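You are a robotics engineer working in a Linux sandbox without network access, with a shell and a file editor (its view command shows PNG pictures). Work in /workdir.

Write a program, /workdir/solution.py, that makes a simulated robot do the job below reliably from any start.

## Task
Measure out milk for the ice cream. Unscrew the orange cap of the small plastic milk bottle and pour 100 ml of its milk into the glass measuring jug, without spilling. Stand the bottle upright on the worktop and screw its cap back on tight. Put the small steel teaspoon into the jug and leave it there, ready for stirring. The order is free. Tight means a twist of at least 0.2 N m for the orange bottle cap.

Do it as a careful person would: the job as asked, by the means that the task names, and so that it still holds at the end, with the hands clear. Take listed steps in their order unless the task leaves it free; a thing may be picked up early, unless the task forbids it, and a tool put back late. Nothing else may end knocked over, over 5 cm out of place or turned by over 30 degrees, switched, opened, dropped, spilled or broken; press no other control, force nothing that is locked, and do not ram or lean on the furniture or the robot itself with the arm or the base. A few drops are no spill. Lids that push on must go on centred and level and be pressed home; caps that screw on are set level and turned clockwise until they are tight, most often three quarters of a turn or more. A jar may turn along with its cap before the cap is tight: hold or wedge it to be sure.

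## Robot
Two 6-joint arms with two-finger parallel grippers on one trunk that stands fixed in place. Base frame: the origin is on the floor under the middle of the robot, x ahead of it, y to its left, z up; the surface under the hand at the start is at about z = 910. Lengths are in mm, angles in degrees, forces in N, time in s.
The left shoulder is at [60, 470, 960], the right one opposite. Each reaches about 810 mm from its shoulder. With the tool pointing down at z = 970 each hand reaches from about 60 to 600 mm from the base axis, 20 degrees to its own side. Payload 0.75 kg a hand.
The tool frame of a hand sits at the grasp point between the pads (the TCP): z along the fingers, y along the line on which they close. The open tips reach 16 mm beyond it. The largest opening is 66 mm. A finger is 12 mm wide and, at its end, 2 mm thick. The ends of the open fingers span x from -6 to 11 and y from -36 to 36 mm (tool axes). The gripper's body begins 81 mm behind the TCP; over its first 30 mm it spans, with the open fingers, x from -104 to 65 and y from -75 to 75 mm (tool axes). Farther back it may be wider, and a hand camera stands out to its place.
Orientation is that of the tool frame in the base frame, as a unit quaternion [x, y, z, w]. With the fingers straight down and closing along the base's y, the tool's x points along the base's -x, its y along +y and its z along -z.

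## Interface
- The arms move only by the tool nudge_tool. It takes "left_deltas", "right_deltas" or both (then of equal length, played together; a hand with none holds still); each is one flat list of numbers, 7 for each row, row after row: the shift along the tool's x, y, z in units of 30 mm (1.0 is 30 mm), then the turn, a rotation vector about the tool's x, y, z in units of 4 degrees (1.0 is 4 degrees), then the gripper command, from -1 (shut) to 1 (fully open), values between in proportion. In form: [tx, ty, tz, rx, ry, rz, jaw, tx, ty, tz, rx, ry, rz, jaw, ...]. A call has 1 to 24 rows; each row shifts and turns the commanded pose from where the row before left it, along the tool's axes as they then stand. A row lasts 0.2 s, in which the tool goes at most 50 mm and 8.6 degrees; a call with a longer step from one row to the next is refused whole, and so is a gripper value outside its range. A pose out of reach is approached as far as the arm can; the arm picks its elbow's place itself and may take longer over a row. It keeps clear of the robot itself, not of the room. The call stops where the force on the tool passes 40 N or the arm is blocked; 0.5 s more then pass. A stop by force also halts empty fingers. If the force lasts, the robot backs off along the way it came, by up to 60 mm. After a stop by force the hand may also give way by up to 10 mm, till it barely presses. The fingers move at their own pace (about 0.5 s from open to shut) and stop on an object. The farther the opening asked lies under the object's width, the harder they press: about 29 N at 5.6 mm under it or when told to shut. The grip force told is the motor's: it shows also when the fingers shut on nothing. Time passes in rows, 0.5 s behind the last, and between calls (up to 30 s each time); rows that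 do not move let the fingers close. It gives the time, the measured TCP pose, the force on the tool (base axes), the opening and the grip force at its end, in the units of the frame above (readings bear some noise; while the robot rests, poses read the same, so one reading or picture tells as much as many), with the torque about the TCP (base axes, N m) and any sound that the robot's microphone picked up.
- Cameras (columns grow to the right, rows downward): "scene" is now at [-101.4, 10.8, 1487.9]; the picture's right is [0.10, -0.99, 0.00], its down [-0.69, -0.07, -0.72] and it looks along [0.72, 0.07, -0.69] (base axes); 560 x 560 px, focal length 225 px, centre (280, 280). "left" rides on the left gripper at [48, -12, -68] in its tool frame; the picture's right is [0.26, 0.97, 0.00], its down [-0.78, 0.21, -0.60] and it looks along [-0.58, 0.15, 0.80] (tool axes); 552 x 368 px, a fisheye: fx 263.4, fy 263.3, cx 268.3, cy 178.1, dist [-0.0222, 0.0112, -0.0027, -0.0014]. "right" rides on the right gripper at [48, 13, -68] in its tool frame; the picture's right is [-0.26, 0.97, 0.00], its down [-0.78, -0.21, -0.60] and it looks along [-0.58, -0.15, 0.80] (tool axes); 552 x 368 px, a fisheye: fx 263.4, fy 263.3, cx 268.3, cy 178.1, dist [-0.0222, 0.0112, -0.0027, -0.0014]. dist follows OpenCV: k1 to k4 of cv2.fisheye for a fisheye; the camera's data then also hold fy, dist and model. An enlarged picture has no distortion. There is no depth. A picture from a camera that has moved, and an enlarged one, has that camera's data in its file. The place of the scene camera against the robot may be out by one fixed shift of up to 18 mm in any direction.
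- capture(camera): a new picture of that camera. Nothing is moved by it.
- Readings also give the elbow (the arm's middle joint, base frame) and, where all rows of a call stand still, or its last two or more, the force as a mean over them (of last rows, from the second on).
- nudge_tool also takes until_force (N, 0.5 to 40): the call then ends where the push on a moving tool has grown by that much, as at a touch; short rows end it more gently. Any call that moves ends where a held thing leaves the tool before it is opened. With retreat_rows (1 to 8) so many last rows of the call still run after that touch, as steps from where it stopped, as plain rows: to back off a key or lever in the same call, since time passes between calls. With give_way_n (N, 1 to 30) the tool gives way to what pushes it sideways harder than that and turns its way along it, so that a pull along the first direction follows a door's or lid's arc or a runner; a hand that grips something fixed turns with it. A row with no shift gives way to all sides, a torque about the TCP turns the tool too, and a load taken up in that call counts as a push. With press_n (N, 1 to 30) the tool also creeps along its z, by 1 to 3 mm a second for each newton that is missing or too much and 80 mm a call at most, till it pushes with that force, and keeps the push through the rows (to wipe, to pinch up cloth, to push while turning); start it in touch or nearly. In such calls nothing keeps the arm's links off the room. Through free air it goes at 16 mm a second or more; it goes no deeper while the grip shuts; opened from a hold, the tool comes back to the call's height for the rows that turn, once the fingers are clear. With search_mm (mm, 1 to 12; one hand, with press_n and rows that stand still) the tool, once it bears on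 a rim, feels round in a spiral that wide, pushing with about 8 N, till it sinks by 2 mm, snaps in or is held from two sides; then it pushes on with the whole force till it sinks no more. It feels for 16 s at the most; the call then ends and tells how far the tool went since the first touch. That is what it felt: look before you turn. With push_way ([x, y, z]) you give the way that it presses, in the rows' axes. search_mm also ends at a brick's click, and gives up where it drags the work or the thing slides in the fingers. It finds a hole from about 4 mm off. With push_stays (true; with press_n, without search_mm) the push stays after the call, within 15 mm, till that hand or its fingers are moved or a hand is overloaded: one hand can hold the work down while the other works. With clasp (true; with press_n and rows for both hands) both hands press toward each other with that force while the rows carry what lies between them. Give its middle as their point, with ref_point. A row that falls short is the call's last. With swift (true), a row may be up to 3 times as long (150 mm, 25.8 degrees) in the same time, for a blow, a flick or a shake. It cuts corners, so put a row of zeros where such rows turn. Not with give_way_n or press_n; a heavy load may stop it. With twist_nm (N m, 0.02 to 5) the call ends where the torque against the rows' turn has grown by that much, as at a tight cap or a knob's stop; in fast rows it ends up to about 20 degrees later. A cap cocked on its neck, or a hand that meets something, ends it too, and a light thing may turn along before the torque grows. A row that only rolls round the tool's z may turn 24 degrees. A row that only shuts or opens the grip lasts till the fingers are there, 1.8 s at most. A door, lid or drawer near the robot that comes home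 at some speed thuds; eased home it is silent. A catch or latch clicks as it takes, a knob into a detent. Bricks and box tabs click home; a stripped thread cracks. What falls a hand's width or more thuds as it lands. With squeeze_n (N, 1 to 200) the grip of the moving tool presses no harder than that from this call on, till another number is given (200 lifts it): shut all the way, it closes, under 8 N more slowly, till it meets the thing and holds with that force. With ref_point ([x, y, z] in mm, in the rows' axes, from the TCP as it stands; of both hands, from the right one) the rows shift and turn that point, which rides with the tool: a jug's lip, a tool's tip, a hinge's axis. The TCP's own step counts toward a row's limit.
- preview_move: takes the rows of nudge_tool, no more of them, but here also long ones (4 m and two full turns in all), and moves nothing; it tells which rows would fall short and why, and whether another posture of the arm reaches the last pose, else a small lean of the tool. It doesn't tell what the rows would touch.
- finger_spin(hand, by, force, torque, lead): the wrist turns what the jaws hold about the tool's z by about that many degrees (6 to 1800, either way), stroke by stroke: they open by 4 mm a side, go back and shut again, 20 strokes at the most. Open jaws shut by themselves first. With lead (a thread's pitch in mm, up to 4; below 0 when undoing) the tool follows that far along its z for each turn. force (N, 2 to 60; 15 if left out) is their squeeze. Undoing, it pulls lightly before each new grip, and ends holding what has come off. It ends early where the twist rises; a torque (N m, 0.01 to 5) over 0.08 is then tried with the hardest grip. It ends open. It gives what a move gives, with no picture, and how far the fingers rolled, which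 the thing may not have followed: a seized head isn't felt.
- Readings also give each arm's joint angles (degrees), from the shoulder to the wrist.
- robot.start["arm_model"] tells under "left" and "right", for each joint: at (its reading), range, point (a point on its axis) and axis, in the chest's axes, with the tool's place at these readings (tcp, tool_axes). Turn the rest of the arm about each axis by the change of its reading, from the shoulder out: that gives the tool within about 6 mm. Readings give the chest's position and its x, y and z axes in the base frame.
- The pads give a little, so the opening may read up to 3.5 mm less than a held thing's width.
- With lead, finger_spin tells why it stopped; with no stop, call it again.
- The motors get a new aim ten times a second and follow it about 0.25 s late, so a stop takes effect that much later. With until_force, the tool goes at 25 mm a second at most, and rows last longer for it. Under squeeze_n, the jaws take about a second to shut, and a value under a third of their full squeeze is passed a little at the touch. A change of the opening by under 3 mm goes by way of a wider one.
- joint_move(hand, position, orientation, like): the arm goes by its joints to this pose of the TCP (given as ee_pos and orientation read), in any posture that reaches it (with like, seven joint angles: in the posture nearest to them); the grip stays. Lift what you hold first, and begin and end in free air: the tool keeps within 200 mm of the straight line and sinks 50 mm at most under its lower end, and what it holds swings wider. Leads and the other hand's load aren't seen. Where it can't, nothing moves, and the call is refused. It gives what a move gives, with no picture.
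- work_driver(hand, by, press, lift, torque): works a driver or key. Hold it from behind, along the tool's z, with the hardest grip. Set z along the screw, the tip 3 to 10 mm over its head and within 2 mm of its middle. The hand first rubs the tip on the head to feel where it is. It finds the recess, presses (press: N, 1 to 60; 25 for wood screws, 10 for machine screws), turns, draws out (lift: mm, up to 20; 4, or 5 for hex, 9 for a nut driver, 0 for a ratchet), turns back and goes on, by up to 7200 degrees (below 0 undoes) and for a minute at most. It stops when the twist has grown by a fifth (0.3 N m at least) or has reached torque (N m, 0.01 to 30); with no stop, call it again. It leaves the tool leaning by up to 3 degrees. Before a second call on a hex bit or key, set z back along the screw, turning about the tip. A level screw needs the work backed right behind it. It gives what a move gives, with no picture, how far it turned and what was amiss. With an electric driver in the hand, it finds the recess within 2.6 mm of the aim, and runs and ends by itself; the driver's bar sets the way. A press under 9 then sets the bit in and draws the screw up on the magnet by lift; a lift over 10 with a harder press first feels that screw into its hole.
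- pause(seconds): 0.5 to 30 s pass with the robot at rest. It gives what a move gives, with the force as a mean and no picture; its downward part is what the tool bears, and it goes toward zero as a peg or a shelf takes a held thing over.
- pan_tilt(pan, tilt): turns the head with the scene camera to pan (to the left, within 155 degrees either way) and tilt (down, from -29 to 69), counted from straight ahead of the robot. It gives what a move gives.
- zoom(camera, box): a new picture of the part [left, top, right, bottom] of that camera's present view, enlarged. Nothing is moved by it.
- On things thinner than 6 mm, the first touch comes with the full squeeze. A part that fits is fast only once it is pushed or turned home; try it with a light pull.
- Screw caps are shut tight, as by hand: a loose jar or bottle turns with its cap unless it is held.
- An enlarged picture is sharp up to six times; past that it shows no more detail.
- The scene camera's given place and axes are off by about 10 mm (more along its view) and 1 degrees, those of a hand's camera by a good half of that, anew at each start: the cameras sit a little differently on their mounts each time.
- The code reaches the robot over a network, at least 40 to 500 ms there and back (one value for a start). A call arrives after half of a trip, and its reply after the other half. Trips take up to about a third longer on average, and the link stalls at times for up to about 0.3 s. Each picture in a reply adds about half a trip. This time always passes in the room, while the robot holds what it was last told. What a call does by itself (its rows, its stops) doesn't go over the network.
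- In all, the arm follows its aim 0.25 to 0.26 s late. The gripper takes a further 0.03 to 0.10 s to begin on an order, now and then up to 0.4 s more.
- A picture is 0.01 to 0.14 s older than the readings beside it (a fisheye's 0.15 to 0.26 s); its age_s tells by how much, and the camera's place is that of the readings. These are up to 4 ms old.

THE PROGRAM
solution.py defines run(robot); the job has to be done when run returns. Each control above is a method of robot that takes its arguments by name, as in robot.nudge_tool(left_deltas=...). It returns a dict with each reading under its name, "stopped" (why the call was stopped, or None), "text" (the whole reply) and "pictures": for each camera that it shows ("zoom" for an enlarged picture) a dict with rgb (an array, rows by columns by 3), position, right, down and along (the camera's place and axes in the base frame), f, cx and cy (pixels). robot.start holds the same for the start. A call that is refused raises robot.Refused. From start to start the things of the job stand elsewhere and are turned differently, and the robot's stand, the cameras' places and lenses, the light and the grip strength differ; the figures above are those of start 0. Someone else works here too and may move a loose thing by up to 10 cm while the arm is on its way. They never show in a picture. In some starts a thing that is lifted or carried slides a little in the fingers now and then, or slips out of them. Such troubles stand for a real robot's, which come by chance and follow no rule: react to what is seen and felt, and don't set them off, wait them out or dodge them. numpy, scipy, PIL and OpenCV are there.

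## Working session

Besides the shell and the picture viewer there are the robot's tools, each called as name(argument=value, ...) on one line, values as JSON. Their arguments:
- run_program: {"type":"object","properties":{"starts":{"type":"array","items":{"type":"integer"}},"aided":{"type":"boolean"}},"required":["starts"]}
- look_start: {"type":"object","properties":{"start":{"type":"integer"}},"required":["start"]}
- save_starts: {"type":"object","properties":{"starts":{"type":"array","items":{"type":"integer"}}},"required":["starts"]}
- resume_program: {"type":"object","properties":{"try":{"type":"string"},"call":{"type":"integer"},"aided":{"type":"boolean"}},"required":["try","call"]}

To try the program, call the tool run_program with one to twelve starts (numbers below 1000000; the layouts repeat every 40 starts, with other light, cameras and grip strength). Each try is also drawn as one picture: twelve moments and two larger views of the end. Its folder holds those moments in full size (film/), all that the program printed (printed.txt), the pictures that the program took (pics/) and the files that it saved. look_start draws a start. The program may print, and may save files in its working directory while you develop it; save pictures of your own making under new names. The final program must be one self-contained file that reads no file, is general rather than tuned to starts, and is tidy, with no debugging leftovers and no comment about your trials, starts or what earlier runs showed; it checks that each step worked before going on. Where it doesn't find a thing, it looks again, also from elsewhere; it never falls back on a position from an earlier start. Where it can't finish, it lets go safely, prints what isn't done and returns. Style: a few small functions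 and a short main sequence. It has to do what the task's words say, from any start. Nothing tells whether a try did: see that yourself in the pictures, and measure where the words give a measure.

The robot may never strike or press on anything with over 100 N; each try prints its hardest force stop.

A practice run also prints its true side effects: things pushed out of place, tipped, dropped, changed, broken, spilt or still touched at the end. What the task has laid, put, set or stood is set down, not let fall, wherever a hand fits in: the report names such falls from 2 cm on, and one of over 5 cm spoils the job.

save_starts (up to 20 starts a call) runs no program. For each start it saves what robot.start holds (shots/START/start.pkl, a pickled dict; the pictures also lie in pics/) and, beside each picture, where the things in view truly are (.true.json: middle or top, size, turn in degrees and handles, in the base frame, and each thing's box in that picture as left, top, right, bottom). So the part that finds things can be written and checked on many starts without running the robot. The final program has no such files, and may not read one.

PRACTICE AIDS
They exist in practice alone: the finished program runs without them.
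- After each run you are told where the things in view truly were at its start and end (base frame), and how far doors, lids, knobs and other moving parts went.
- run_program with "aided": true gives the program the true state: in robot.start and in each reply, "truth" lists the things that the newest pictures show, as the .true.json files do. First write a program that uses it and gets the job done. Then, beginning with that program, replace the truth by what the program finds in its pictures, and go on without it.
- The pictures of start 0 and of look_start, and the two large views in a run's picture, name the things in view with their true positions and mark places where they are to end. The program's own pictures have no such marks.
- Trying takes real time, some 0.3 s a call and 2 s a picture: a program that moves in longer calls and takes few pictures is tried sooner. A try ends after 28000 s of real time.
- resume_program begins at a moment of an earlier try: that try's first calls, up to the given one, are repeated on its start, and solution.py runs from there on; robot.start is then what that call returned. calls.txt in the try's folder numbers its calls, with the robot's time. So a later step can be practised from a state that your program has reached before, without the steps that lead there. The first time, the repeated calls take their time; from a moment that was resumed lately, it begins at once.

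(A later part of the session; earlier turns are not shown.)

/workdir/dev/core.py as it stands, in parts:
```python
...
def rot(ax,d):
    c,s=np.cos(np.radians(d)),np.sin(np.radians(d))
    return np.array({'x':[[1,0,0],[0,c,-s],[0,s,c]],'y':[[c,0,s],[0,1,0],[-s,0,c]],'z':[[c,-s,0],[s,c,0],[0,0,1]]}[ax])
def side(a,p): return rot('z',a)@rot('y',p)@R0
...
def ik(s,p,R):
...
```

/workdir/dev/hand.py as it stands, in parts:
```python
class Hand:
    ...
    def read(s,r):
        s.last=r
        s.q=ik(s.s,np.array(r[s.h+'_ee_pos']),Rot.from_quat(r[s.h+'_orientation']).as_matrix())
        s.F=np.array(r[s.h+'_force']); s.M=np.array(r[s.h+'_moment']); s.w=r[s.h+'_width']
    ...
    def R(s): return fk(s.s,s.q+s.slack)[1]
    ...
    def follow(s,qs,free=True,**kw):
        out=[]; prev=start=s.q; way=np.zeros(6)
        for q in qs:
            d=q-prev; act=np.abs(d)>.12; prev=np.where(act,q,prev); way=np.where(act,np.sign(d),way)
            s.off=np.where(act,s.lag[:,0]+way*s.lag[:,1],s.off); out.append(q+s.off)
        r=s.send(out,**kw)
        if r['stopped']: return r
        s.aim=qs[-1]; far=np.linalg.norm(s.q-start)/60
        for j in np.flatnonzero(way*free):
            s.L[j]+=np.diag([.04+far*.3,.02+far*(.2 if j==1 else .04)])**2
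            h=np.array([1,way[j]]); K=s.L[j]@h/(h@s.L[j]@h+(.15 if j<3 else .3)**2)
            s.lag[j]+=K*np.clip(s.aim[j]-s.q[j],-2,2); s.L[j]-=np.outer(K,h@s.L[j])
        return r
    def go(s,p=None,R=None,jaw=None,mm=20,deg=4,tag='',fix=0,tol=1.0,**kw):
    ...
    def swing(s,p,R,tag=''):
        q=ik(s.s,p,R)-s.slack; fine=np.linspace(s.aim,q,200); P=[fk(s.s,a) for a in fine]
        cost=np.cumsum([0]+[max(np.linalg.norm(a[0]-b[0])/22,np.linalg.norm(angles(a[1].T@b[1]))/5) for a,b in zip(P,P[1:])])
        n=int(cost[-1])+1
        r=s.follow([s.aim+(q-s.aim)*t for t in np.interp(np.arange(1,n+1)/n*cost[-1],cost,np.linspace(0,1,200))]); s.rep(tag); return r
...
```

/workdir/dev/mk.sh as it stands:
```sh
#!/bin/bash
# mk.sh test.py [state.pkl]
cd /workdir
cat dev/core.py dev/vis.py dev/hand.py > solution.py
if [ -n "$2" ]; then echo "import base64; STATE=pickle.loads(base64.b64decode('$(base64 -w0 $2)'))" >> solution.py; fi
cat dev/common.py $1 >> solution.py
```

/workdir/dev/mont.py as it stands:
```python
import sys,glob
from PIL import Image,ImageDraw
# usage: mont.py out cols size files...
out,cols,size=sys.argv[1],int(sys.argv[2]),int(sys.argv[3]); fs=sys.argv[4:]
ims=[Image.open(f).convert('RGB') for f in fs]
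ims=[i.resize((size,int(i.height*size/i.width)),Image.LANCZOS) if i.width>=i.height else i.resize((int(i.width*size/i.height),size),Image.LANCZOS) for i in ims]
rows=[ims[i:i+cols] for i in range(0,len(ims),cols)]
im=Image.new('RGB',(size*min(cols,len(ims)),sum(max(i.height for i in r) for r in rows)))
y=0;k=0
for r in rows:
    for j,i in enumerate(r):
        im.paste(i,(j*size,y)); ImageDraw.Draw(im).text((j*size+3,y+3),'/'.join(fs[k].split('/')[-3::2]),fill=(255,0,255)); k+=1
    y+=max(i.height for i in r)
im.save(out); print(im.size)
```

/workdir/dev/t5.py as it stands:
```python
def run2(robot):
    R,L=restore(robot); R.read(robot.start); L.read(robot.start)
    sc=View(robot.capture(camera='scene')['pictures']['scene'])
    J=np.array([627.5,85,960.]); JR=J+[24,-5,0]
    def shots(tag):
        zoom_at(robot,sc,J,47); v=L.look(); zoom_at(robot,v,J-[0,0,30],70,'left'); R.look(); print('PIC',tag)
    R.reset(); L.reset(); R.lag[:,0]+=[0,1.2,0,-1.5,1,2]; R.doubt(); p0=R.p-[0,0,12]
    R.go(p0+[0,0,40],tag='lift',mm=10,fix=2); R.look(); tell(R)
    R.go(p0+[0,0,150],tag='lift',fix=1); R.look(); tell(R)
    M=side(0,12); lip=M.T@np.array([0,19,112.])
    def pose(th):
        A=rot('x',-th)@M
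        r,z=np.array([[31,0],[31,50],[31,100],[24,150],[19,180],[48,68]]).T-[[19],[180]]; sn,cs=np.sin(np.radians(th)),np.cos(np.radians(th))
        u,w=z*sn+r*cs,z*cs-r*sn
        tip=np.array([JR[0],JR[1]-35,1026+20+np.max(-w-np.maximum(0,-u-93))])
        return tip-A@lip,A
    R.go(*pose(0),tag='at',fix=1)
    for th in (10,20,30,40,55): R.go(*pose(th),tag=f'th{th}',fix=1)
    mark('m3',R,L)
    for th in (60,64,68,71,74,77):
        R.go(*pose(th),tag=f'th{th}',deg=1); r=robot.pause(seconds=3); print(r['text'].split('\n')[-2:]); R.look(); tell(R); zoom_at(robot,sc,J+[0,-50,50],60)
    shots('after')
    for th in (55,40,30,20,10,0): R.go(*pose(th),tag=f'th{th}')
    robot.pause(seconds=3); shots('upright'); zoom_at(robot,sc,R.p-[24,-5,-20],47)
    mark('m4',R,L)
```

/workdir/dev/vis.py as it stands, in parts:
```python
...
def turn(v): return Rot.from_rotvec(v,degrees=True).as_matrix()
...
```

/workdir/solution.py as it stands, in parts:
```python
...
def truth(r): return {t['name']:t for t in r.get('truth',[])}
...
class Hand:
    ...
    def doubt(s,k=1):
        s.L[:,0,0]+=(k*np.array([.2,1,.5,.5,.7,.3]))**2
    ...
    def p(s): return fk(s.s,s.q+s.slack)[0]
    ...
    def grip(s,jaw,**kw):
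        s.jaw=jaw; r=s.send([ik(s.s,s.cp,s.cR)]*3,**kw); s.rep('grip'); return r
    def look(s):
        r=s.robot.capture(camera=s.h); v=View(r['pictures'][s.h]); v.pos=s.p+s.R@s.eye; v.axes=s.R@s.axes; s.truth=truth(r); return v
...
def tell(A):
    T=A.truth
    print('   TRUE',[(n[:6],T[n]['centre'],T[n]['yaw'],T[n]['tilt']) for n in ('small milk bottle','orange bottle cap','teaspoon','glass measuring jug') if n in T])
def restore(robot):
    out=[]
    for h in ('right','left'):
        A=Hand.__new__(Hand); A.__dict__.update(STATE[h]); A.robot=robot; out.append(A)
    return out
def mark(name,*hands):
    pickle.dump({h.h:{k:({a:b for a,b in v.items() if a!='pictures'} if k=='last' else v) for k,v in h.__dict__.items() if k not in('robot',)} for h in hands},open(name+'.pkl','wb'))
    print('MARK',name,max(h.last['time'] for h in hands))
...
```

View /workdir/runs/017_start0/film.png

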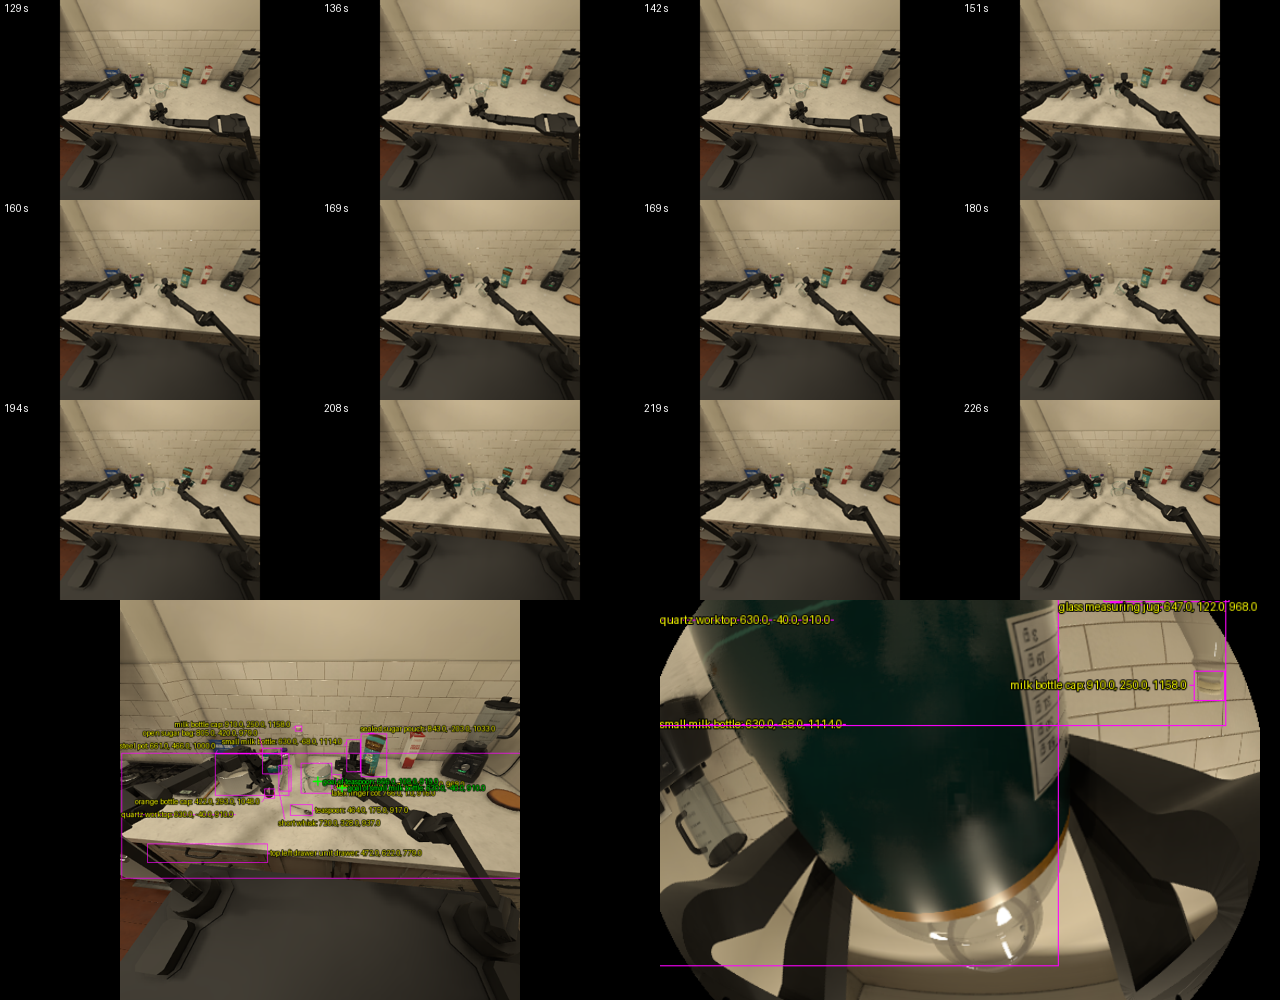

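```bash
cd /workdir; python - <<'E'
s=open('dev/hand.py').read()
s=s.replace("        out=[]; prev=start=s.q; way=np.zeros(6)\n","        out=[]; prev=start=s.q; way=np.zeros(6)\n        assert min(q[2] for q in qs)>22, 'out of reach'\n")
open('dev/hand.py','w').write(s)
s=open('dev/t5.py').read()
a=s.index("    M=side(0,12); lip"); b=s.index("    R.go(*pose(0)")
s=s[:a]+"""    M=side(8,12); AZ=rot('z',8)
    def pose(th):
        return np.r_[(JR-AZ[:,1]*150)[:2],1026+np.interp(th,[30,60],[95,62])],turn(-th*AZ[:,0])@M
"""+s[b:]
s=s.replace("(10,20,30,40,55)","(30,55)").replace("(55,40,30,20,10,0)","(55,30,0)").replace("R.go(*pose(0),tag='at',fix=1)","R.swing(*pose(0),tag='at')").replace("print(r['text'].split('\\n')[-2:]); ","")
open('dev/t5.py','w').write(s)
E
dev/mk.sh dev/t5.py runs/016_start0/m2b.pkl; cat dev/t5.py; python - <<'E'
exec(open('/workdir/dev/core.py').read()); exec(open('/workdir/dev/vis.py').read())
JR=np.array([651.5,80,960]);M=side(8,12); AZ=rot('z',8)
for th in (0,30,60,80): print(ik(1,np.r_[(JR-AZ[:,1]*150)[:2],1026+np.interp(th,[30,60],[95,62])],turn(-th*AZ[:,0])@M))
E
```

```text
def run2(robot):
    R,L=restore(robot); R.read(robot.start); L.read(robot.start)
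    sc=View(robot.capture(camera='scene')['pictures']['scene'])
    J=np.array([627.5,85,960.]); JR=J+[24,-5,0]
    def shots(tag):
        zoom_at(robot,sc,J,47); v=L.look(); zoom_at(robot,v,J-[0,0,30],70,'left'); R.look(); print('PIC',tag)
    R.reset(); L.reset(); R.lag[:,0]+=[0,1.2,0,-1.5,1,2]; R.doubt(); p0=R.p-[0,0,12]
    R.go(p0+[0,0,40],tag='lift',mm=10,fix=2); R.look(); tell(R)
    R.go(p0+[0,0,150],tag='lift',fix=1); R.look(); tell(R)
    M=side(8,12); AZ=rot('z',8)
    def pose(th):
        return np.r_[(JR-AZ[:,1]*150)[:2],1026+np.interp(th,[30,60],[95,62])],turn(-th*AZ[:,0])@M
    R.swing(*pose(0),tag='at')
    for th in (30,55): R.go(*pose(th),tag=f'th{th}',fix=1)
    mark('m3',R,L)
    for th in (60,64,68,71,74,77):
        R.go(*pose(th),tag=f'th{th}',deg=1); r=robot.pause(seconds=3); R.look(); tell(R); zoom_at(robot,sc,J+[0,-50,50],60)
    shots('after')
    for th in (55,30,0): R.go(*pose(th),tag=f'th{th}')
    robot.pause(seconds=3); shots('upright'); zoom_at(robot,sc,R.p-[24,-5,-20],47)
    mark('m4',R,L)
[ 41.79  49.09  31.02 -57.67  40.08  58.32]
[ 43.52  59.73  11.31 -57.91  50.41  23.99]
[ 44.74  57.17  25.83 -75.73  48.82  14.73]
[ 45.13  58.25  26.31 -82.58  49.46   0.83]
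```

```bash
cd /workdir; python - <<'E'
exec(open('/workdir/dev/core.py').read()); exec(open('/workdir/dev/vis.py').read())
JR=np.array([651.5,80,960])
for a in (0,8,16):
  for b in (0,-10,-20):
    M=side(a,12); AZ=rot('z',a+b); print(a,b,[ik(1,np.r_[(JR-AZ[:,1]*150)[:2],1026+np.interp(th,[0,60],[85,62])],turn(-th*AZ[:,0])@M)[[2,4]].round() for th in (0,30,60,80)])
E
```

```text
0 0 [array([33., 49.]), array([21., 57.]), array([11., 61.]), array([11., 61.])]
0 -10 [array([45., 49.]), array([28., 61.]), array([11., 72.]), array([11., 76.])]
0 -20 [array([52., 51.]), array([27., 67.]), array([11., 83.]), array([11., 89.])]
8 0 [array([34., 39.]), array([28., 46.]), array([26., 49.]), array([26., 49.])]
8 -10 [array([48., 38.]), array([36., 49.]), array([11., 63.]), array([11., 66.])]
8 -20 [array([57., 39.]), array([39., 54.]), array([11., 74.]), array([11., 81.])]
16 0 [array([29., 31.]), array([25., 36.]), array([27., 38.]), array([28., 38.])]
16 -10 [array([47., 27.]), array([37., 39.]), array([24., 50.]), array([11., 56.])]
16 -20 [array([57., 27.]), array([42., 44.]), array([11., 66.]), array([11., 72.])]
```

```bash
cd /workdir; sed -i 's/M=side(8,12); AZ=rot(.z.,8)/M=side(14,12); AZ=rot("z",14); JR=JR-[12,0,0]/; s/np.interp(th,\[30,60\],\[95,62\])/np.interp(th,[0,60],[88,62])/' dev/t5.py; grep -n "AZ" dev/t5.py; dev/mk.sh dev/t5.py runs/016_start0/m2b.pkl
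```

```text
10:    M=side(14,12); AZ=rot("z",14); JR=JR-[12,0,0]
12:        return np.r_[(JR-AZ[:,1]*150)[:2],1026+np.interp(th,[0,60],[88,62])],turn(-th*AZ[:,0])@M
```

resume_program(try="016_start0", call=113, aided=true)

```text
start 0: the program ran to its end; ended at 206 s after 50 calls; force stops 0; side effects: small milk is still touched; small milk/cap is still touched; picture: runs/018_start0/film.png
truly, at the start (base frame, mm): small milk bottle middle [647.0, -234.0, 1000.0], turned -5.0 degrees; glass measuring jug middle [625.0, 109.0, 968.0], turned -84.0 degrees; quartz worktop top [630.0, -40.0, 910.0], turned -90.0 degrees; teaspoon middle [464.0, 175.0, 917.0], turned -118.0 degrees; steel pot middle [661.0, 466.0, 1000.0], turned -64.0 degrees; orange bottle cap middle [647.0, -234.0, 1085.0], turned -5.0 degrees; top left drawer unit drawer middle [472.0, 622.0, 779.0], slid to 0.0 (shut 0.0, open 475.0)
truly, at the end (base frame, mm): small milk bottle middle [652.0, -56.0, 1128.0], turned 6.0 degrees; glass measuring jug middle [625.0, 109.0, 968.0], turned -84.0 degrees; quartz worktop top [630.0, -40.0, 910.0], turned -90.0 degrees; teaspoon middle [464.0, 175.0, 917.0], turned -118.0 degrees; orange bottle cap middle [423.0, 293.0, 1050.0], turned -174.0 degrees; latex finger cot middle [766.0, 1.0, 916.0], turned -28.0 degrees; sealed sugar pouch middle [843.0, -203.0, 1033.0], turned -132.0 degrees; short whisk middle [720.0, 328.0, 937.0], turned 2.0 degrees; salep powder bag middle [922.0, -65.0, 918.0], turned -90.0 degrees; steel pot middle [661.0, 466.0, 1000.0], turned -64.0 degrees; black bottle cap middle [949.0, -203.0, 998.0], turned -156.0 degrees; black pot trivet middle [620.0, 550.0, 919.0], turned -90.0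 degrees; vanilla extract bottle middle [949.0, -203.0, 956.0], turned -156.0 degrees; milk bottle cap middle [910.0, 250.0, 1158.0], turned -90.0 degrees; glass milk bottle middle [910.0, 250.0, 1036.0], turned -90.0 degrees; open sugar bag middle [805.0, 420.0, 979.0], turned -82.0 degrees
truly, parts that move: top left drawer unit drawer slides from 0 (shut) to 475 (open) mm: 0 at the start, 0 to 0 on the way, 0 at the end
 -0.5] dR=[ 0.  -0.2  0.5] q=[ 44  51  37 -78  42  21] F=[3.6 1.9 1.9] Mz=0.34 w=59.0 g=28.9  
   TRUE [('small ', [653.0, -43.0, 1095.0], 11.0, 61), ('orange', [423.0, 292.0, 1048.0], -174.0, 13), ('teaspo', [464.0, 175.0, 917.0], -118.0, 0), ('glass ', [625.0, 109.0, 968.0], -84.0, 0)]
 166.4 r th64 p=[ 675.2  -63.8 1086.8] dp=[-0.6  1.8 -1.2] dR=[-0.1 -0.3  0.3] q=[ 44  52  36 -80  42  18] F=[-16.1 -17.6  -2.5] Mz=0.34 w=59.0 g=29.5  
   TRUE [('small ', [654.0, -42.0, 1095.0], 11.0, 66), ('orange', [423.0, 292.0, 1048.0], -174.0, 13), ('teaspo', [464.0, 175.0, 917.0], -118.0, 0), ('glass ', [625.0, 109.0, 968.0], -84.0, 0)]
 172.3 r th68 p=[ 675.2  -63.7 1086.7] dp=[-0.6  1.8 -1.3] dR=[-0.2  0.1  0.2] q=[ 44  52  36 -80  43  15] F=[-12.  -14.6  -2.8] Mz=0.36 w=59.0 g=29.2  
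   TRUE [('small ', [653.0, -42.0, 1095.0], 12.0, 69), ('orange', [423.0, 292.0, 1049.0], -174.0, 13), ('teaspo', [464.0, 175.0, 917.0], -118.0, 0), ('glass ', [625.0, 109.0, 968.0], -84.0, 0)]
 177.8 r th71 p=[ 675.1  -63.3 1087.3] dp=[-0.7  2.2 -0.7] dR=[ 0.1 -0.2  0.4] q=[ 44  52  37 -82  43  14] F=[2.2 0.3 1.2] Mz=0.4 w=59.0 g=29.0  
   TRUE [('small ', [653.0, -41.0, 1094.0], 13.0, 72), ('orange', [423.0, 293.0, 1049.0], -174.0, 13), ('teaspo', [464.0, 175.0, 917.0], -118.0, 0), ('glass ', [625.0, 109.0, 968.0], -84.0, 0)]
 183.4 r th74 p=[ 675.1  -63.  1087.3] dp=[-0.7  2.6 -0.7] dR=[-0.1 -0.1  0.5] q=[ 44  52  37 -83  43  11] F=[-13.4 -13.7  -2.6] Mz=0.14 w=59.0 g=29.1  
   TRUE [('small ', [653.0, -41.0, 1095.0], 13.0, 75), ('orange', [423.0, 293.0, 1049.0], -174.0, 13), ('teaspo', [464.0, 175.0, 917.0], -118.0, 0), ('glass ', [625.0, 109.0, 968.0], -84.0, 0)]
 189.0 r th77 p=[ 675.3  -63.1 1088.2] dp=[-0.5  2.5  0.2] dR=[ 0.1 -0.3  0.7] q=[ 44  52  37 -85  43  10] F=[5.9 4.9 1.4] Mz=0.19 w=59.0 g=28.9  
   TRUE [('small ', [653.0, -41.0, 1094.0], 14.0, 78), ('orange', [423.0, 293.0, 1050.0], -174.0, 13), ('teaspo', [464.0, 175.0, 917.0], -118.0, 0), ('glass ', [625.0, 109.0, 968.0], -84.0, 0)]
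PIC after
 196.2 r th55 p=[ 677.4  -63.8 1082.1] dp=[ 1.6  1.7 -8.1] dR=[-0.6  0.5 -0.1] q=[ 44  52  35 -74  42  22] F=[  1.6   2.3 -10. ] Mz=-0.2 w=58.9 g=28.9  
 198.3 r th30 p=[ 676.2  -66.8 1101.6] dp=[ 0.4 -1.2  0.6] dR=[-0.2  0.4 -0.5] q=[ 42  49  34 -63  40  36] F=[15.5 16.2 -5.6] Mz=-0.32 w=58.9 g=29.1  
 200.6 r th0 p=[ 675.6  -67.8 1113.2] dp=[-0.2 -2.2 -0.8] dR=[-0.2  0.6 -0.4] q=[ 40  45  38 -54  34  57] F=[12.9 12.7 -6.4] Mz=0.09 w=57.9 g=27.8  
PIC upright
MARK m4 200.6
```

```bash
cd /workdir; ls runs/018_start0/pics | grep png | tr '\n' ' '; cd runs/018_start0/pics; Z=($(ls *zoom.png)); python /workdir/dev/mont.py /tmp/m.png 3 560 ${Z[2]} ${Z[3]} ${Z[4]} ${Z[5]} ${Z[8]} ${Z[9]}
```

```text
141_right.png 142_scene.png 146_right.png 149_right.png 159_right.png 160_zoom.png 164_right.png 165_zoom.png 168_right.png 169_zoom.png 173_right.png 174_zoom.png 177_right.png 178_zoom.png 182_right.png 183_zoom.png 184_zoom.png 185_left.png 186_zoom.png 187_right.png 193_zoom.png 194_left.png 195_zoom.png 196_right.png 197_zoom.png (1680, 1120)
```

View /tmp/m.png

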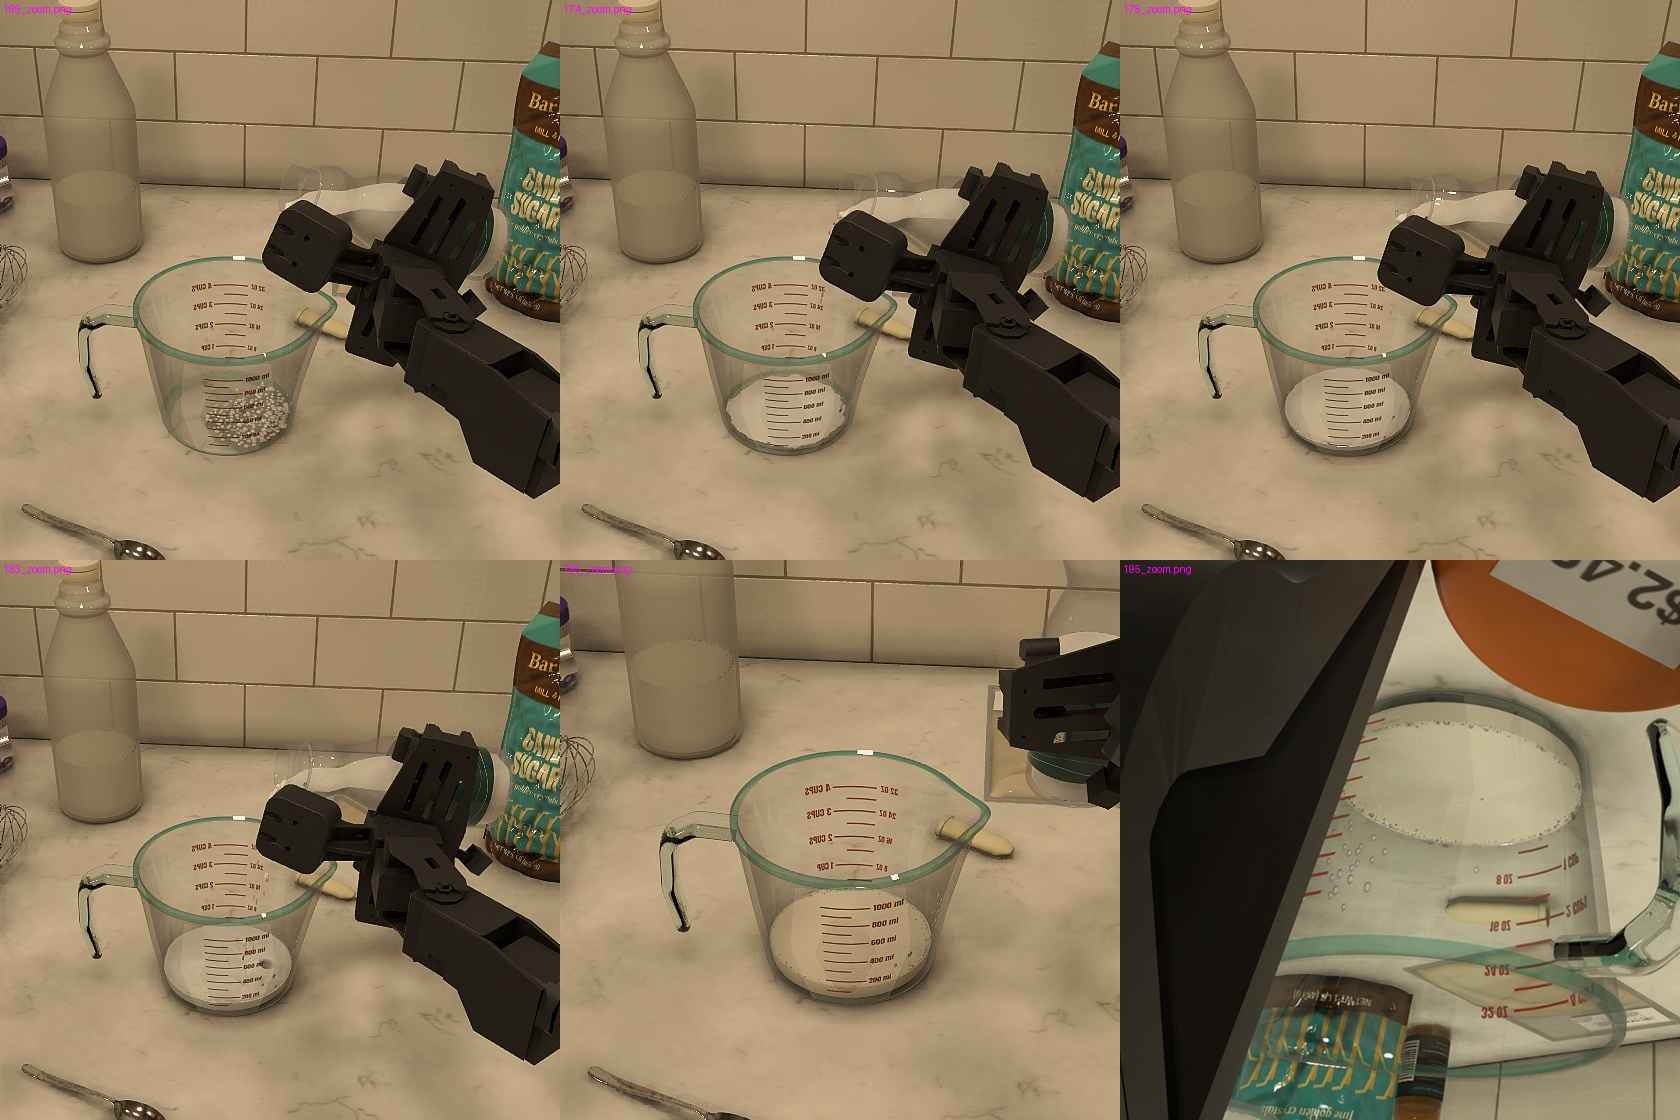

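```bash
cd /workdir/runs/018_start0/pics; python - <<'E'
import cv2,numpy as np
a=cv2.imread('193_zoom.png')[300:470,180:400]; b=cv2.imread('184_zoom.png')[300:470,180:400]; c=cv2.imread('/workdir/runs/014_start0/pics/121_zoom.png')[300:470,180:400]; d=cv2.imread('197_zoom.png')[130:300,170:390]
f=lambda x:cv2.resize(x,None,fx=3.6,fy=3.6,interpolation=cv2.INTER_CUBIC)
cv2.imwrite('/tmp/m.png',np.vstack([np.hstack([f(a),f(b)]),np.hstack([f(c),f(d)])]))
E
python /workdir/dev/mont.py /tmp/m2.png 3 560 159_right.png 173_right.png 182_right.png 196_right.png 197_zoom.png 186_zoom.png; cat 193_zoom.json; cat 142_scene.json
```

```text
(1680, 933)
{"position": [-101.3, 10.8, 1487.9], "right": [0.1018, -0.9948, 0.0], "down": [-0.6884, -0.0705, -0.7219], "along": [0.7181, 0.0735, -0.692], "f": 1338.0, "cx": 280.0, "cy": 470.6, "age_s": 0.031}{"position": [-101.3, 10.9, 1487.9], "right": [0.1018, -0.9948, 0.0], "down": [-0.6884, -0.0705, -0.7219], "along": [0.7182, 0.0735, -0.692], "f": 224.6, "cx": 280.0, "cy": 280.0, "age_s": 0.037}
```

View /tmp/m.png

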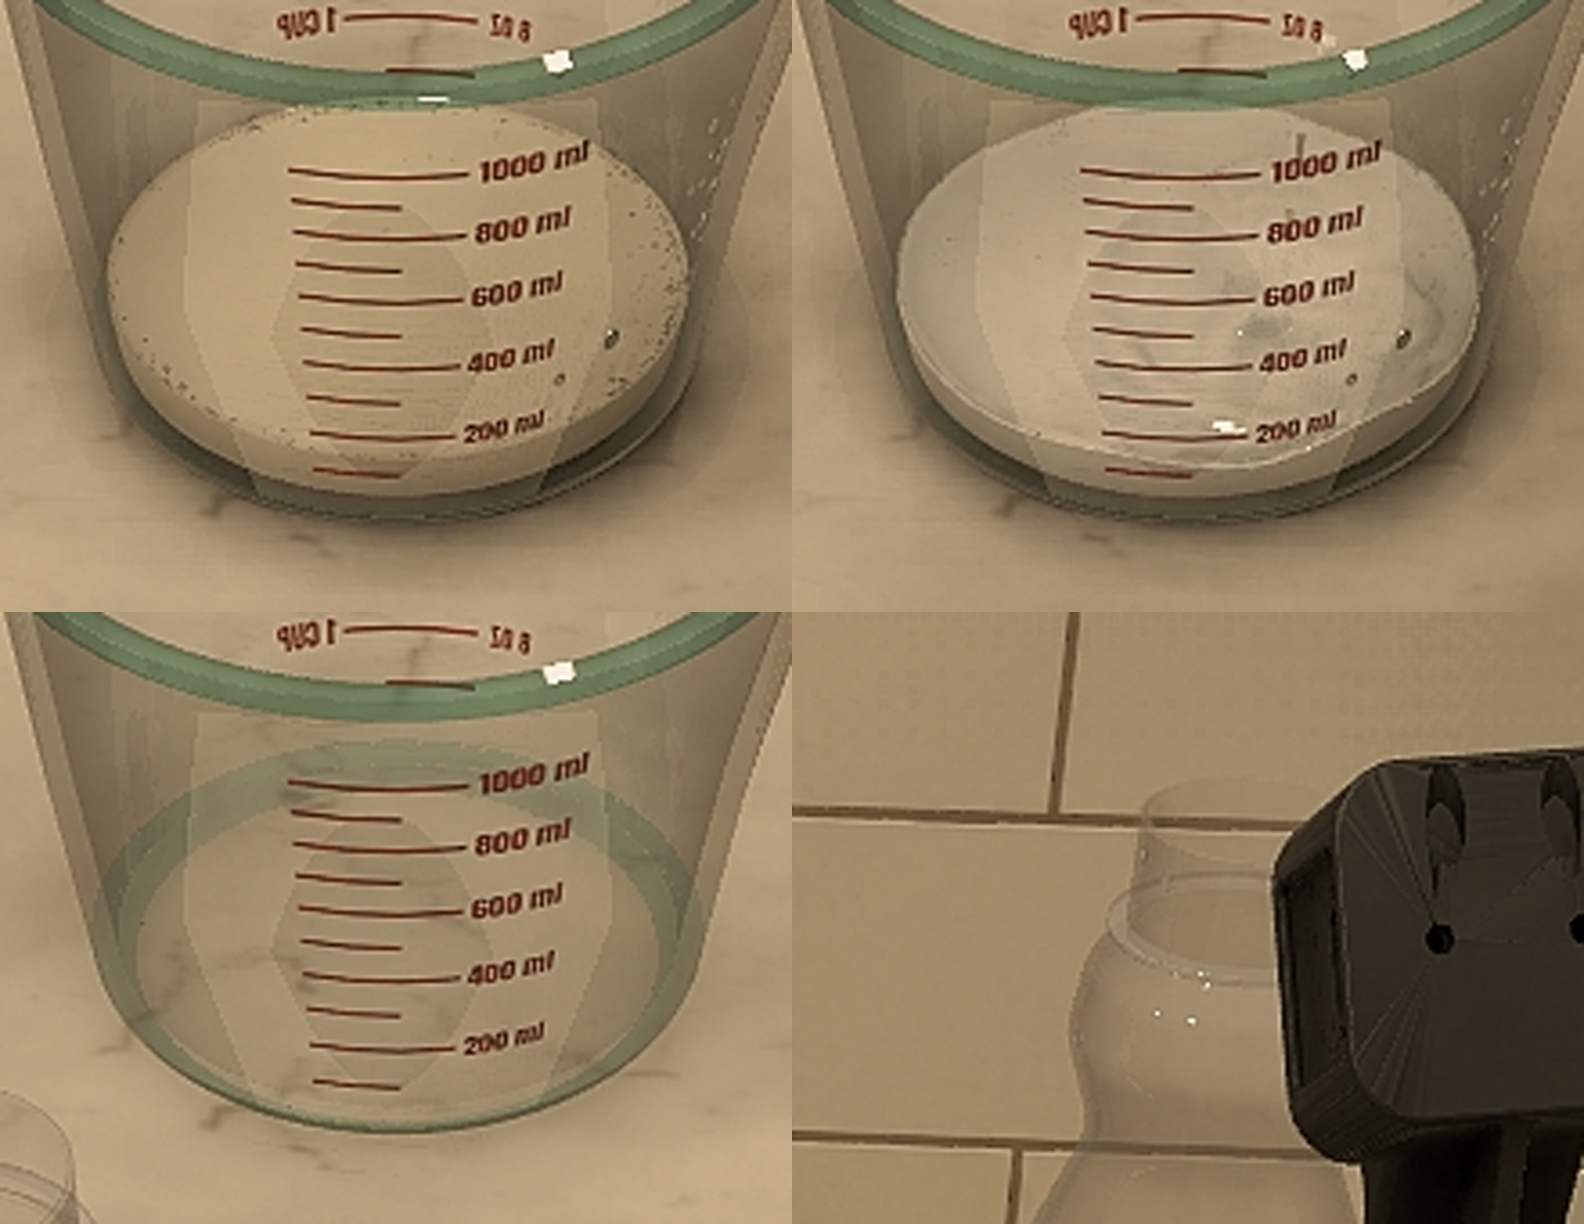

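View /tmp/m2.png

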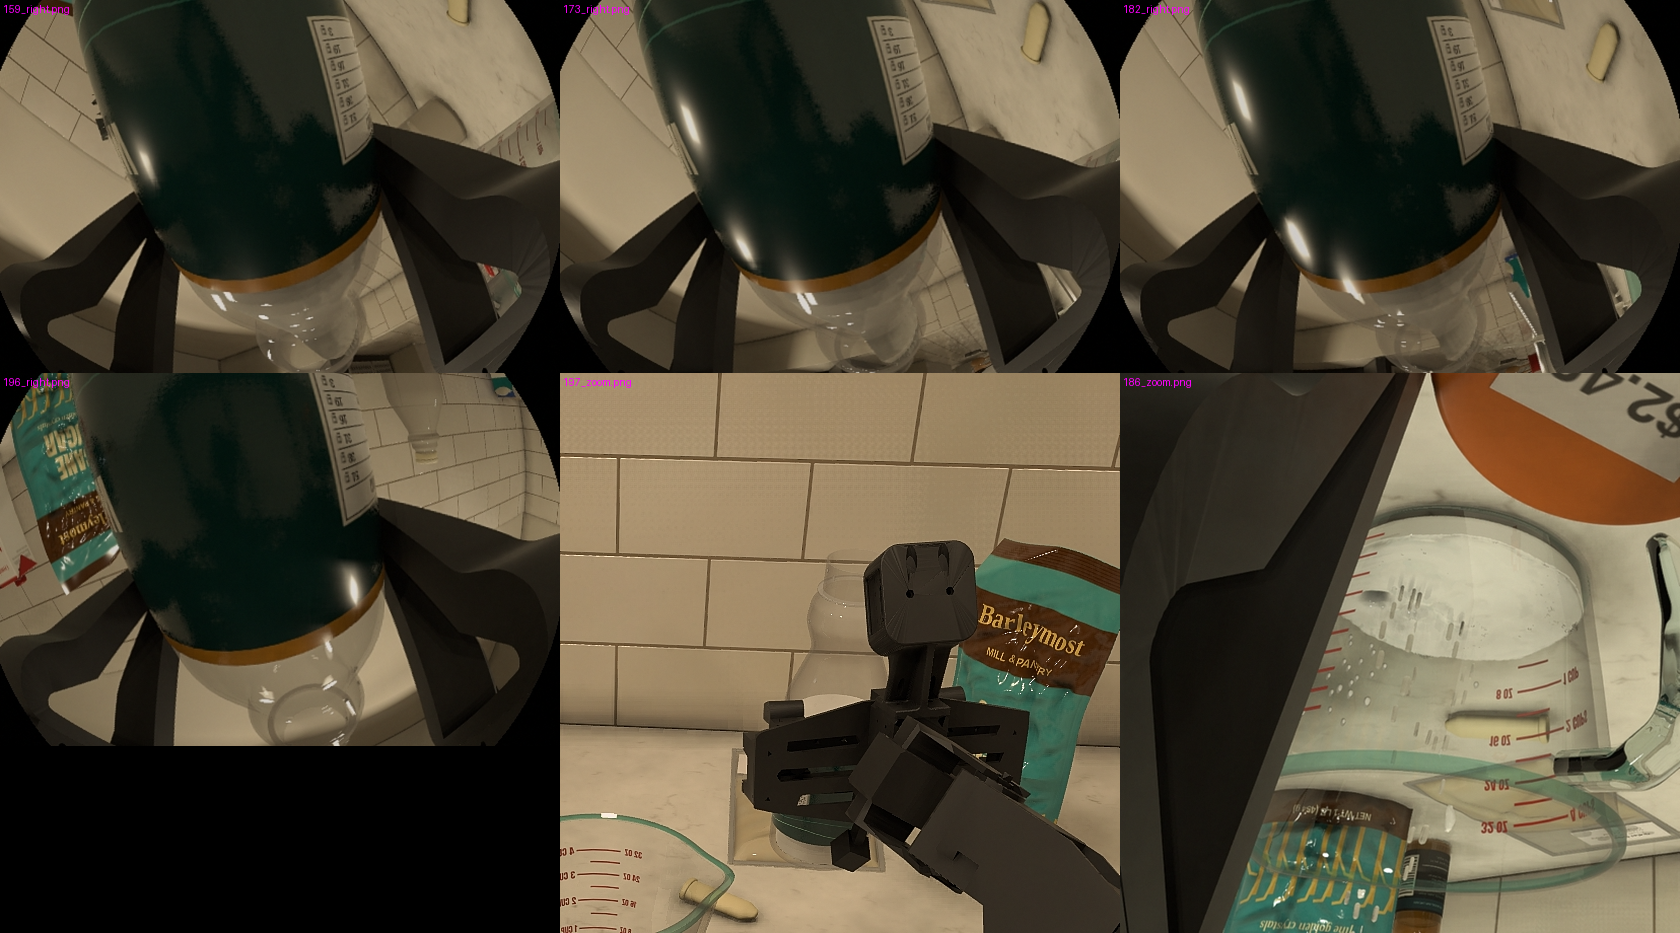

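```bash
cd /workdir
cat > dev/t7.py <<'E'
def run2(robot):
    R,L=restore(robot); R.read(robot.start); L.read(robot.start)
    R.look(); print([t for n,t in R.truth.items() if n in('small milk bottle','glass measuring jug','steel pot')])
    M=side(38,12); W=np.array([381.,112,987])
    R.swing(W+[0,0,125],M,'back'); R.go(W+[0,0,25],M,tag='pre',fix=1)
    for k in range(8):
        R.go(W+[0,0,10-5*k],M,tag='down',free=False); R.look(); tell(R)
        if R.p[2]-(W[2]+10-5*k)>6: break
    R.aim=R.q.copy(); R.doubt(); R.grip(1); R.look(); tell(R); R.grip(-1); R.look(); tell(R)
    Mc=side(-55,90)@rot('z',-150)
    L.swing(np.array([362.4,115.1,1140]),Mc,'over'); L.look(); tell(L)
    L.go(np.array([362.4,115.1,1115]),Mc,tag='over',fix=2); L.look(); tell(L)
    mark('m5',R,L)
E
dev/mk.sh dev/t7.py runs/018_start0/m4.pkl; tail -1 runs/018_start0/calls.txt
```

```text
163 205.5 s zoom
```

resume_program(try="018_start0", call=163, aided=true)

```text
start 0: the program ran to its end; ended at 225 s after 22 calls; force stops 0; side effects: small milk is still touched; small milk/cap is still touched; picture: runs/019_start0/film.png
truly, at the start (base frame, mm): small milk bottle middle [647.0, -234.0, 1000.0], turned -5.0 degrees; glass measuring jug middle [625.0, 109.0, 968.0], turned -84.0 degrees; quartz worktop top [630.0, -40.0, 910.0], turned -90.0 degrees; teaspoon middle [464.0, 175.0, 917.0], turned -118.0 degrees; steel pot middle [661.0, 466.0, 1000.0], turned -64.0 degrees; orange bottle cap middle [647.0, -234.0, 1085.0], turned -5.0 degrees; top left drawer unit drawer middle [472.0, 622.0, 779.0], slid to 0.0 (shut 0.0, open 475.0)
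truly, at the end (base frame, mm): small milk bottle middle [355.0, 116.0, 1000.0], turned 31.0 degrees; glass measuring jug middle [625.0, 109.0, 968.0], turned -84.0 degrees; quartz worktop top [630.0, -40.0, 910.0], turned -90.0 degrees; teaspoon middle [464.0, 175.0, 917.0], turned -118.0 degrees; orange bottle cap middle [431.0, 303.0, 996.0], turned -173.0 degrees; short whisk middle [720.0, 328.0, 937.0], turned 2.0 degrees; steel pot middle [661.0, 466.0, 1000.0], turned -64.0 degrees; black pot trivet middle [620.0, 550.0, 919.0], turned -90.0 degrees; top left drawer unit drawer middle [472.0, 622.0, 779.0], slid to 0.0 (shut 0.0, open 475.0); open sugar bag middle [805.0, 420.0, 979.0], turned -82.0 degrees; latex finger cot middle [766.0, 1.0, 916.0], turned -28.0 degrees
truly, parts that move: top left drawer unit drawer slides from 0 (shut) to 475 (open) mm: 0 at the start, 0 to 0 on the way, 0 at the end
74.0, 13), ('teaspo', [464.0, 175.0, 917.0], -118.0, 0), ('glass ', [625.0, 109.0, 968.0], -84.0, 0)]
 214.3 r down p=[380.2 113.5 995.3] dp=[-0.8  1.5  3.3] dR=[0.5 0.1 0.4] q=[  71   35   81 -109   35  122] F=[-0.6 -3.7  2.4] Mz=0.27 w=58.2 g=27.5  
   TRUE [('small ', [354.0, 117.0, 1004.0], 31.0, 1), ('orange', [423.0, 293.0, 1050.0], -174.0, 13), ('teaspo', [464.0, 175.0, 917.0], -118.0, 0), ('glass ', [625.0, 109.0, 968.0], -84.0, 0)]
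 215.6 r down p=[379.7 113.2 991.2] dp=[-1.3  1.2  4.2] dR=[ 0.8 -0.3  0.6] q=[  71   35   82 -111   35  125] F=[0.9 3.6 5.4] Mz=0.07 w=58.2 g=27.3  
   TRUE [('small ', [353.0, 116.0, 1001.0], 31.0, 1), ('orange', [422.0, 293.0, 1051.0], -174.0, 13), ('teaspo', [464.0, 175.0, 917.0], -118.0, 0), ('glass ', [625.0, 109.0, 968.0], -84.0, 0)]
 217.0 r down p=[379.4 113.2 991.3] dp=[-1.6  1.2  9.3] dR=[ 0.8 -0.6  0.6] q=[  71   35   82 -112   36  125] F=[-1.   2.2  6. ] Mz=-0.18 w=58.2 g=27.6  
   TRUE [('small ', [353.0, 116.0, 1001.0], 31.0, 1), ('orange', [422.0, 293.0, 1051.0], -174.0, 13), ('teaspo', [464.0, 175.0, 917.0], -118.0, 0), ('glass ', [625.0, 109.0, 968.0], -84.0, 0)]
 218.7 r grip p=[380.4 111.7 984.2] dp=[ 1.  -1.5 -7.1] dR=[-0.8  0.1 -0. ] q=[  71   36   82 -112   36  125] F=[0.6 2.8 4. ] Mz=-0.18 w=66.3 g=0.0  
   TRUE [('small ', [354.0, 118.0, 1000.0], 31.0, 0), ('orange', [423.0, 293.0, 1051.0], -174.0, 13), ('teaspo', [464.0, 175.0, 917.0], -118.0, 0), ('glass ', [625.0, 109.0, 968.0], -84.0, 0)]
 220.5 r grip p=[379.9 111.7 983.9] dp=[ 0.5 -1.6 -7.3] dR=[-0.9 -0.1 -0.1] q=[  71   36   82 -112   36  125] F=[ 0.1 -3.7  4.1] Mz=0.35 w=58.5 g=28.7  
   TRUE [('small ', [355.0, 116.0, 1000.0], 31.0, 0), ('orange', [422.0, 293.0, 1051.0], -174.0, 13), ('teaspo', [464.0, 175.0, 917.0], -118.0, 0), ('glass ', [625.0, 109.0, 968.0], -84.0, 0)]
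 221.7 l over p=[ 429.4  291.  1047.8] dp=[ 67.  175.9 -92.2] dR=[   7.5  -14.8 -138.6] q=[ 24   2  92   2  76 -19] F=[ 9.1 -4.7  7.1] Mz=-0.03 w=38.7 g=29.1  
   TRUE [('small ', [355.0, 116.0, 1000.0], 31.0, 0), ('orange', [425.0, 292.0, 1039.0], -174.0, 14), ('teaspo', [464.0, 175.0, 917.0], -118.0, 0), ('glass ', [625.0, 109.0, 968.0], -84.0, 0)]
 224.9 l over p=[ 434.7  302.3 1004.3] dp=[  72.3  187.2 -110.7] dR=[   8.7  -17.9 -138.2] q=[ 22   1 101   5  65 -23] F=[15.4 -6.6  4. ] Mz=-0.01 w=38.7 g=28.9  
   TRUE [('small ', [355.0, 116.0, 1000.0], 31.0, 0), ('orange', [431.0, 303.0, 996.0], -173.0, 17), ('glass ', [625.0, 109.0, 968.0], -84.0, 0)]
MARK m5 224.9
```

```bash
cd /workdir; cut -c1-200 runs/019_start0/printed.txt | tail -22; head -1 runs/019_start0/printed.txt; tail -1 runs/019_start0/calls.txt
```

```text
[{'name': 'small milk bottle', 'centre': [656.0, -55.0, 1132.0], 'size': [63.0, 62.0, 180.0], 'yaw': 5.0, 'tilt': 1, 'foot_top_z': [1041.0, 1222.0]}, {'name': 'glass measuring jug', 'centre': [625.0, 
 209.3 r back p=[ 377.1  104.1 1117.8] dp=[-3.9 -7.9  5.8] dR=[0.6 0.1 0.3] q=[ 71  25  73 -81  33  89] F=[ 8.  23.2 -2. ] Mz=-0.16 w=58.9 g=28.9  
 212.3 r pre p=[ 378.6  110.7 1004.5] dp=[-2.4 -1.3 -7.5] dR=[-1.3 -0.3  0.9] q=[  71   33   81 -106   34  117] F=[ -6.9 -16.1  -0.8] Mz=0.15 w=58.2 g=27.2  
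 213.2 r down p=[379.7 112.8 996.7] dp=[-1.3  0.8 -0.3] dR=[0.2 0.2 0.5] q=[  71   35   81 -109   35  121] F=[ -5.4 -13.2   2.3] Mz=0.27 w=58.2 g=26.8  
   TRUE [('small ', [354.0, 116.0, 1006.0], 31.0, 1), ('orange', [423.0, 293.0, 1050.0], -174.0, 13), ('teaspo', [464.0, 175.0, 917.0], -118.0, 0), ('glass ', [625.0, 109.0, 968.0], -84.0, 0)]
 214.3 r down p=[380.2 113.5 995.3] dp=[-0.8  1.5  3.3] dR=[0.5 0.1 0.4] q=[  71   35   81 -109   35  122] F=[-0.6 -3.7  2.4] Mz=0.27 w=58.2 g=27.5  
   TRUE [('small ', [354.0, 117.0, 1004.0], 31.0, 1), ('orange', [423.0, 293.0, 1050.0], -174.0, 13), ('teaspo', [464.0, 175.0, 917.0], -118.0, 0), ('glass ', [625.0, 109.0, 968.0], -84.0, 0)]
 215.6 r down p=[379.7 113.2 991.2] dp=[-1.3  1.2  4.2] dR=[ 0.8 -0.3  0.6] q=[  71   35   82 -111   35  125] F=[0.9 3.6 5.4] Mz=0.07 w=58.2 g=27.3  
   TRUE [('small ', [353.0, 116.0, 1001.0], 31.0, 1), ('orange', [422.0, 293.0, 1051.0], -174.0, 13), ('teaspo', [464.0, 175.0, 917.0], -118.0, 0), ('glass ', [625.0, 109.0, 968.0], -84.0, 0)]
 217.0 r down p=[379.4 113.2 991.3] dp=[-1.6  1.2  9.3] dR=[ 0.8 -0.6  0.6] q=[  71   35   82 -112   36  125] F=[-1.   2.2  6. ] Mz=-0.18 w=58.2 g=27.6  
   TRUE [('small ', [353.0, 116.0, 1001.0], 31.0, 1), ('orange', [422.0, 293.0, 1051.0], -174.0, 13), ('teaspo', [464.0, 175.0, 917.0], -118.0, 0), ('glass ', [625.0, 109.0, 968.0], -84.0, 0)]
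 218.7 r grip p=[380.4 111.7 984.2] dp=[ 1.  -1.5 -7.1] dR=[-0.8  0.1 -0. ] q=[  71   36   82 -112   36  125] F=[0.6 2.8 4. ] Mz=-0.18 w=66.3 g=0.0  
   TRUE [('small ', [354.0, 118.0, 1000.0], 31.0, 0), ('orange', [423.0, 293.0, 1051.0], -174.0, 13), ('teaspo', [464.0, 175.0, 917.0], -118.0, 0), ('glass ', [625.0, 109.0, 968.0], -84.0, 0)]
 220.5 r grip p=[379.9 111.7 983.9] dp=[ 0.5 -1.6 -7.3] dR=[-0.9 -0.1 -0.1] q=[  71   36   82 -112   36  125] F=[ 0.1 -3.7  4.1] Mz=0.35 w=58.5 g=28.7  
   TRUE [('small ', [355.0, 116.0, 1000.0], 31.0, 0), ('orange', [422.0, 293.0, 1051.0], -174.0, 13), ('teaspo', [464.0, 175.0, 917.0], -118.0, 0), ('glass ', [625.0, 109.0, 968.0], -84.0, 0)]
 221.7 l over p=[ 429.4  291.  1047.8] dp=[ 67.  175.9 -92.2] dR=[   7.5  -14.8 -138.6] q=[ 24   2  92   2  76 -19] F=[ 9.1 -4.7  7.1] Mz=-0.03 w=38.7 g=29.1  
   TRUE [('small ', [355.0, 116.0, 1000.0], 31.0, 0), ('orange', [425.0, 292.0, 1039.0], -174.0, 14), ('teaspo', [464.0, 175.0, 917.0], -118.0, 0), ('glass ', [625.0, 109.0, 968.0], -84.0, 0)]
 224.9 l over p=[ 434.7  302.3 1004.3] dp=[  72.3  187.2 -110.7] dR=[   8.7  -17.9 -138.2] q=[ 22   1 101   5  65 -23] F=[15.4 -6.6  4. ] Mz=-0.01 w=38.7 g=28.9  
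   TRUE [('small ', [355.0, 116.0, 1000.0], 31.0, 0), ('orange', [431.0, 303.0, 996.0], -173.0, 17), ('glass ', [625.0, 109.0, 968.0], -84.0, 0)]
MARK m5 224.9
[{'name': 'small milk bottle', 'centre': [656.0, -55.0, 1132.0], 'size': [63.0, 62.0, 180.0], 'yaw': 5.0, 'tilt': 1, 'foot_top_z': [1041.0, 1222.0]}, {'name': 'glass measuring jug', 'centre': [625.0, 109.0, 968.0], 'size': [200.0, 152.0, 116.0], 'yaw': -84.0, 'tilt': 0, 'foot_top_z': [910.0, 1026.0]}, {'name': 'steel pot', 'centre': [661.0, 466.0, 1000.0], 'size': [397.0, 205.0, 144.0], 'yaw': -64.0, 'tilt': 0, 'foot_top_z': [928.0, 1072.0]}]
185 225.1 s capture
```

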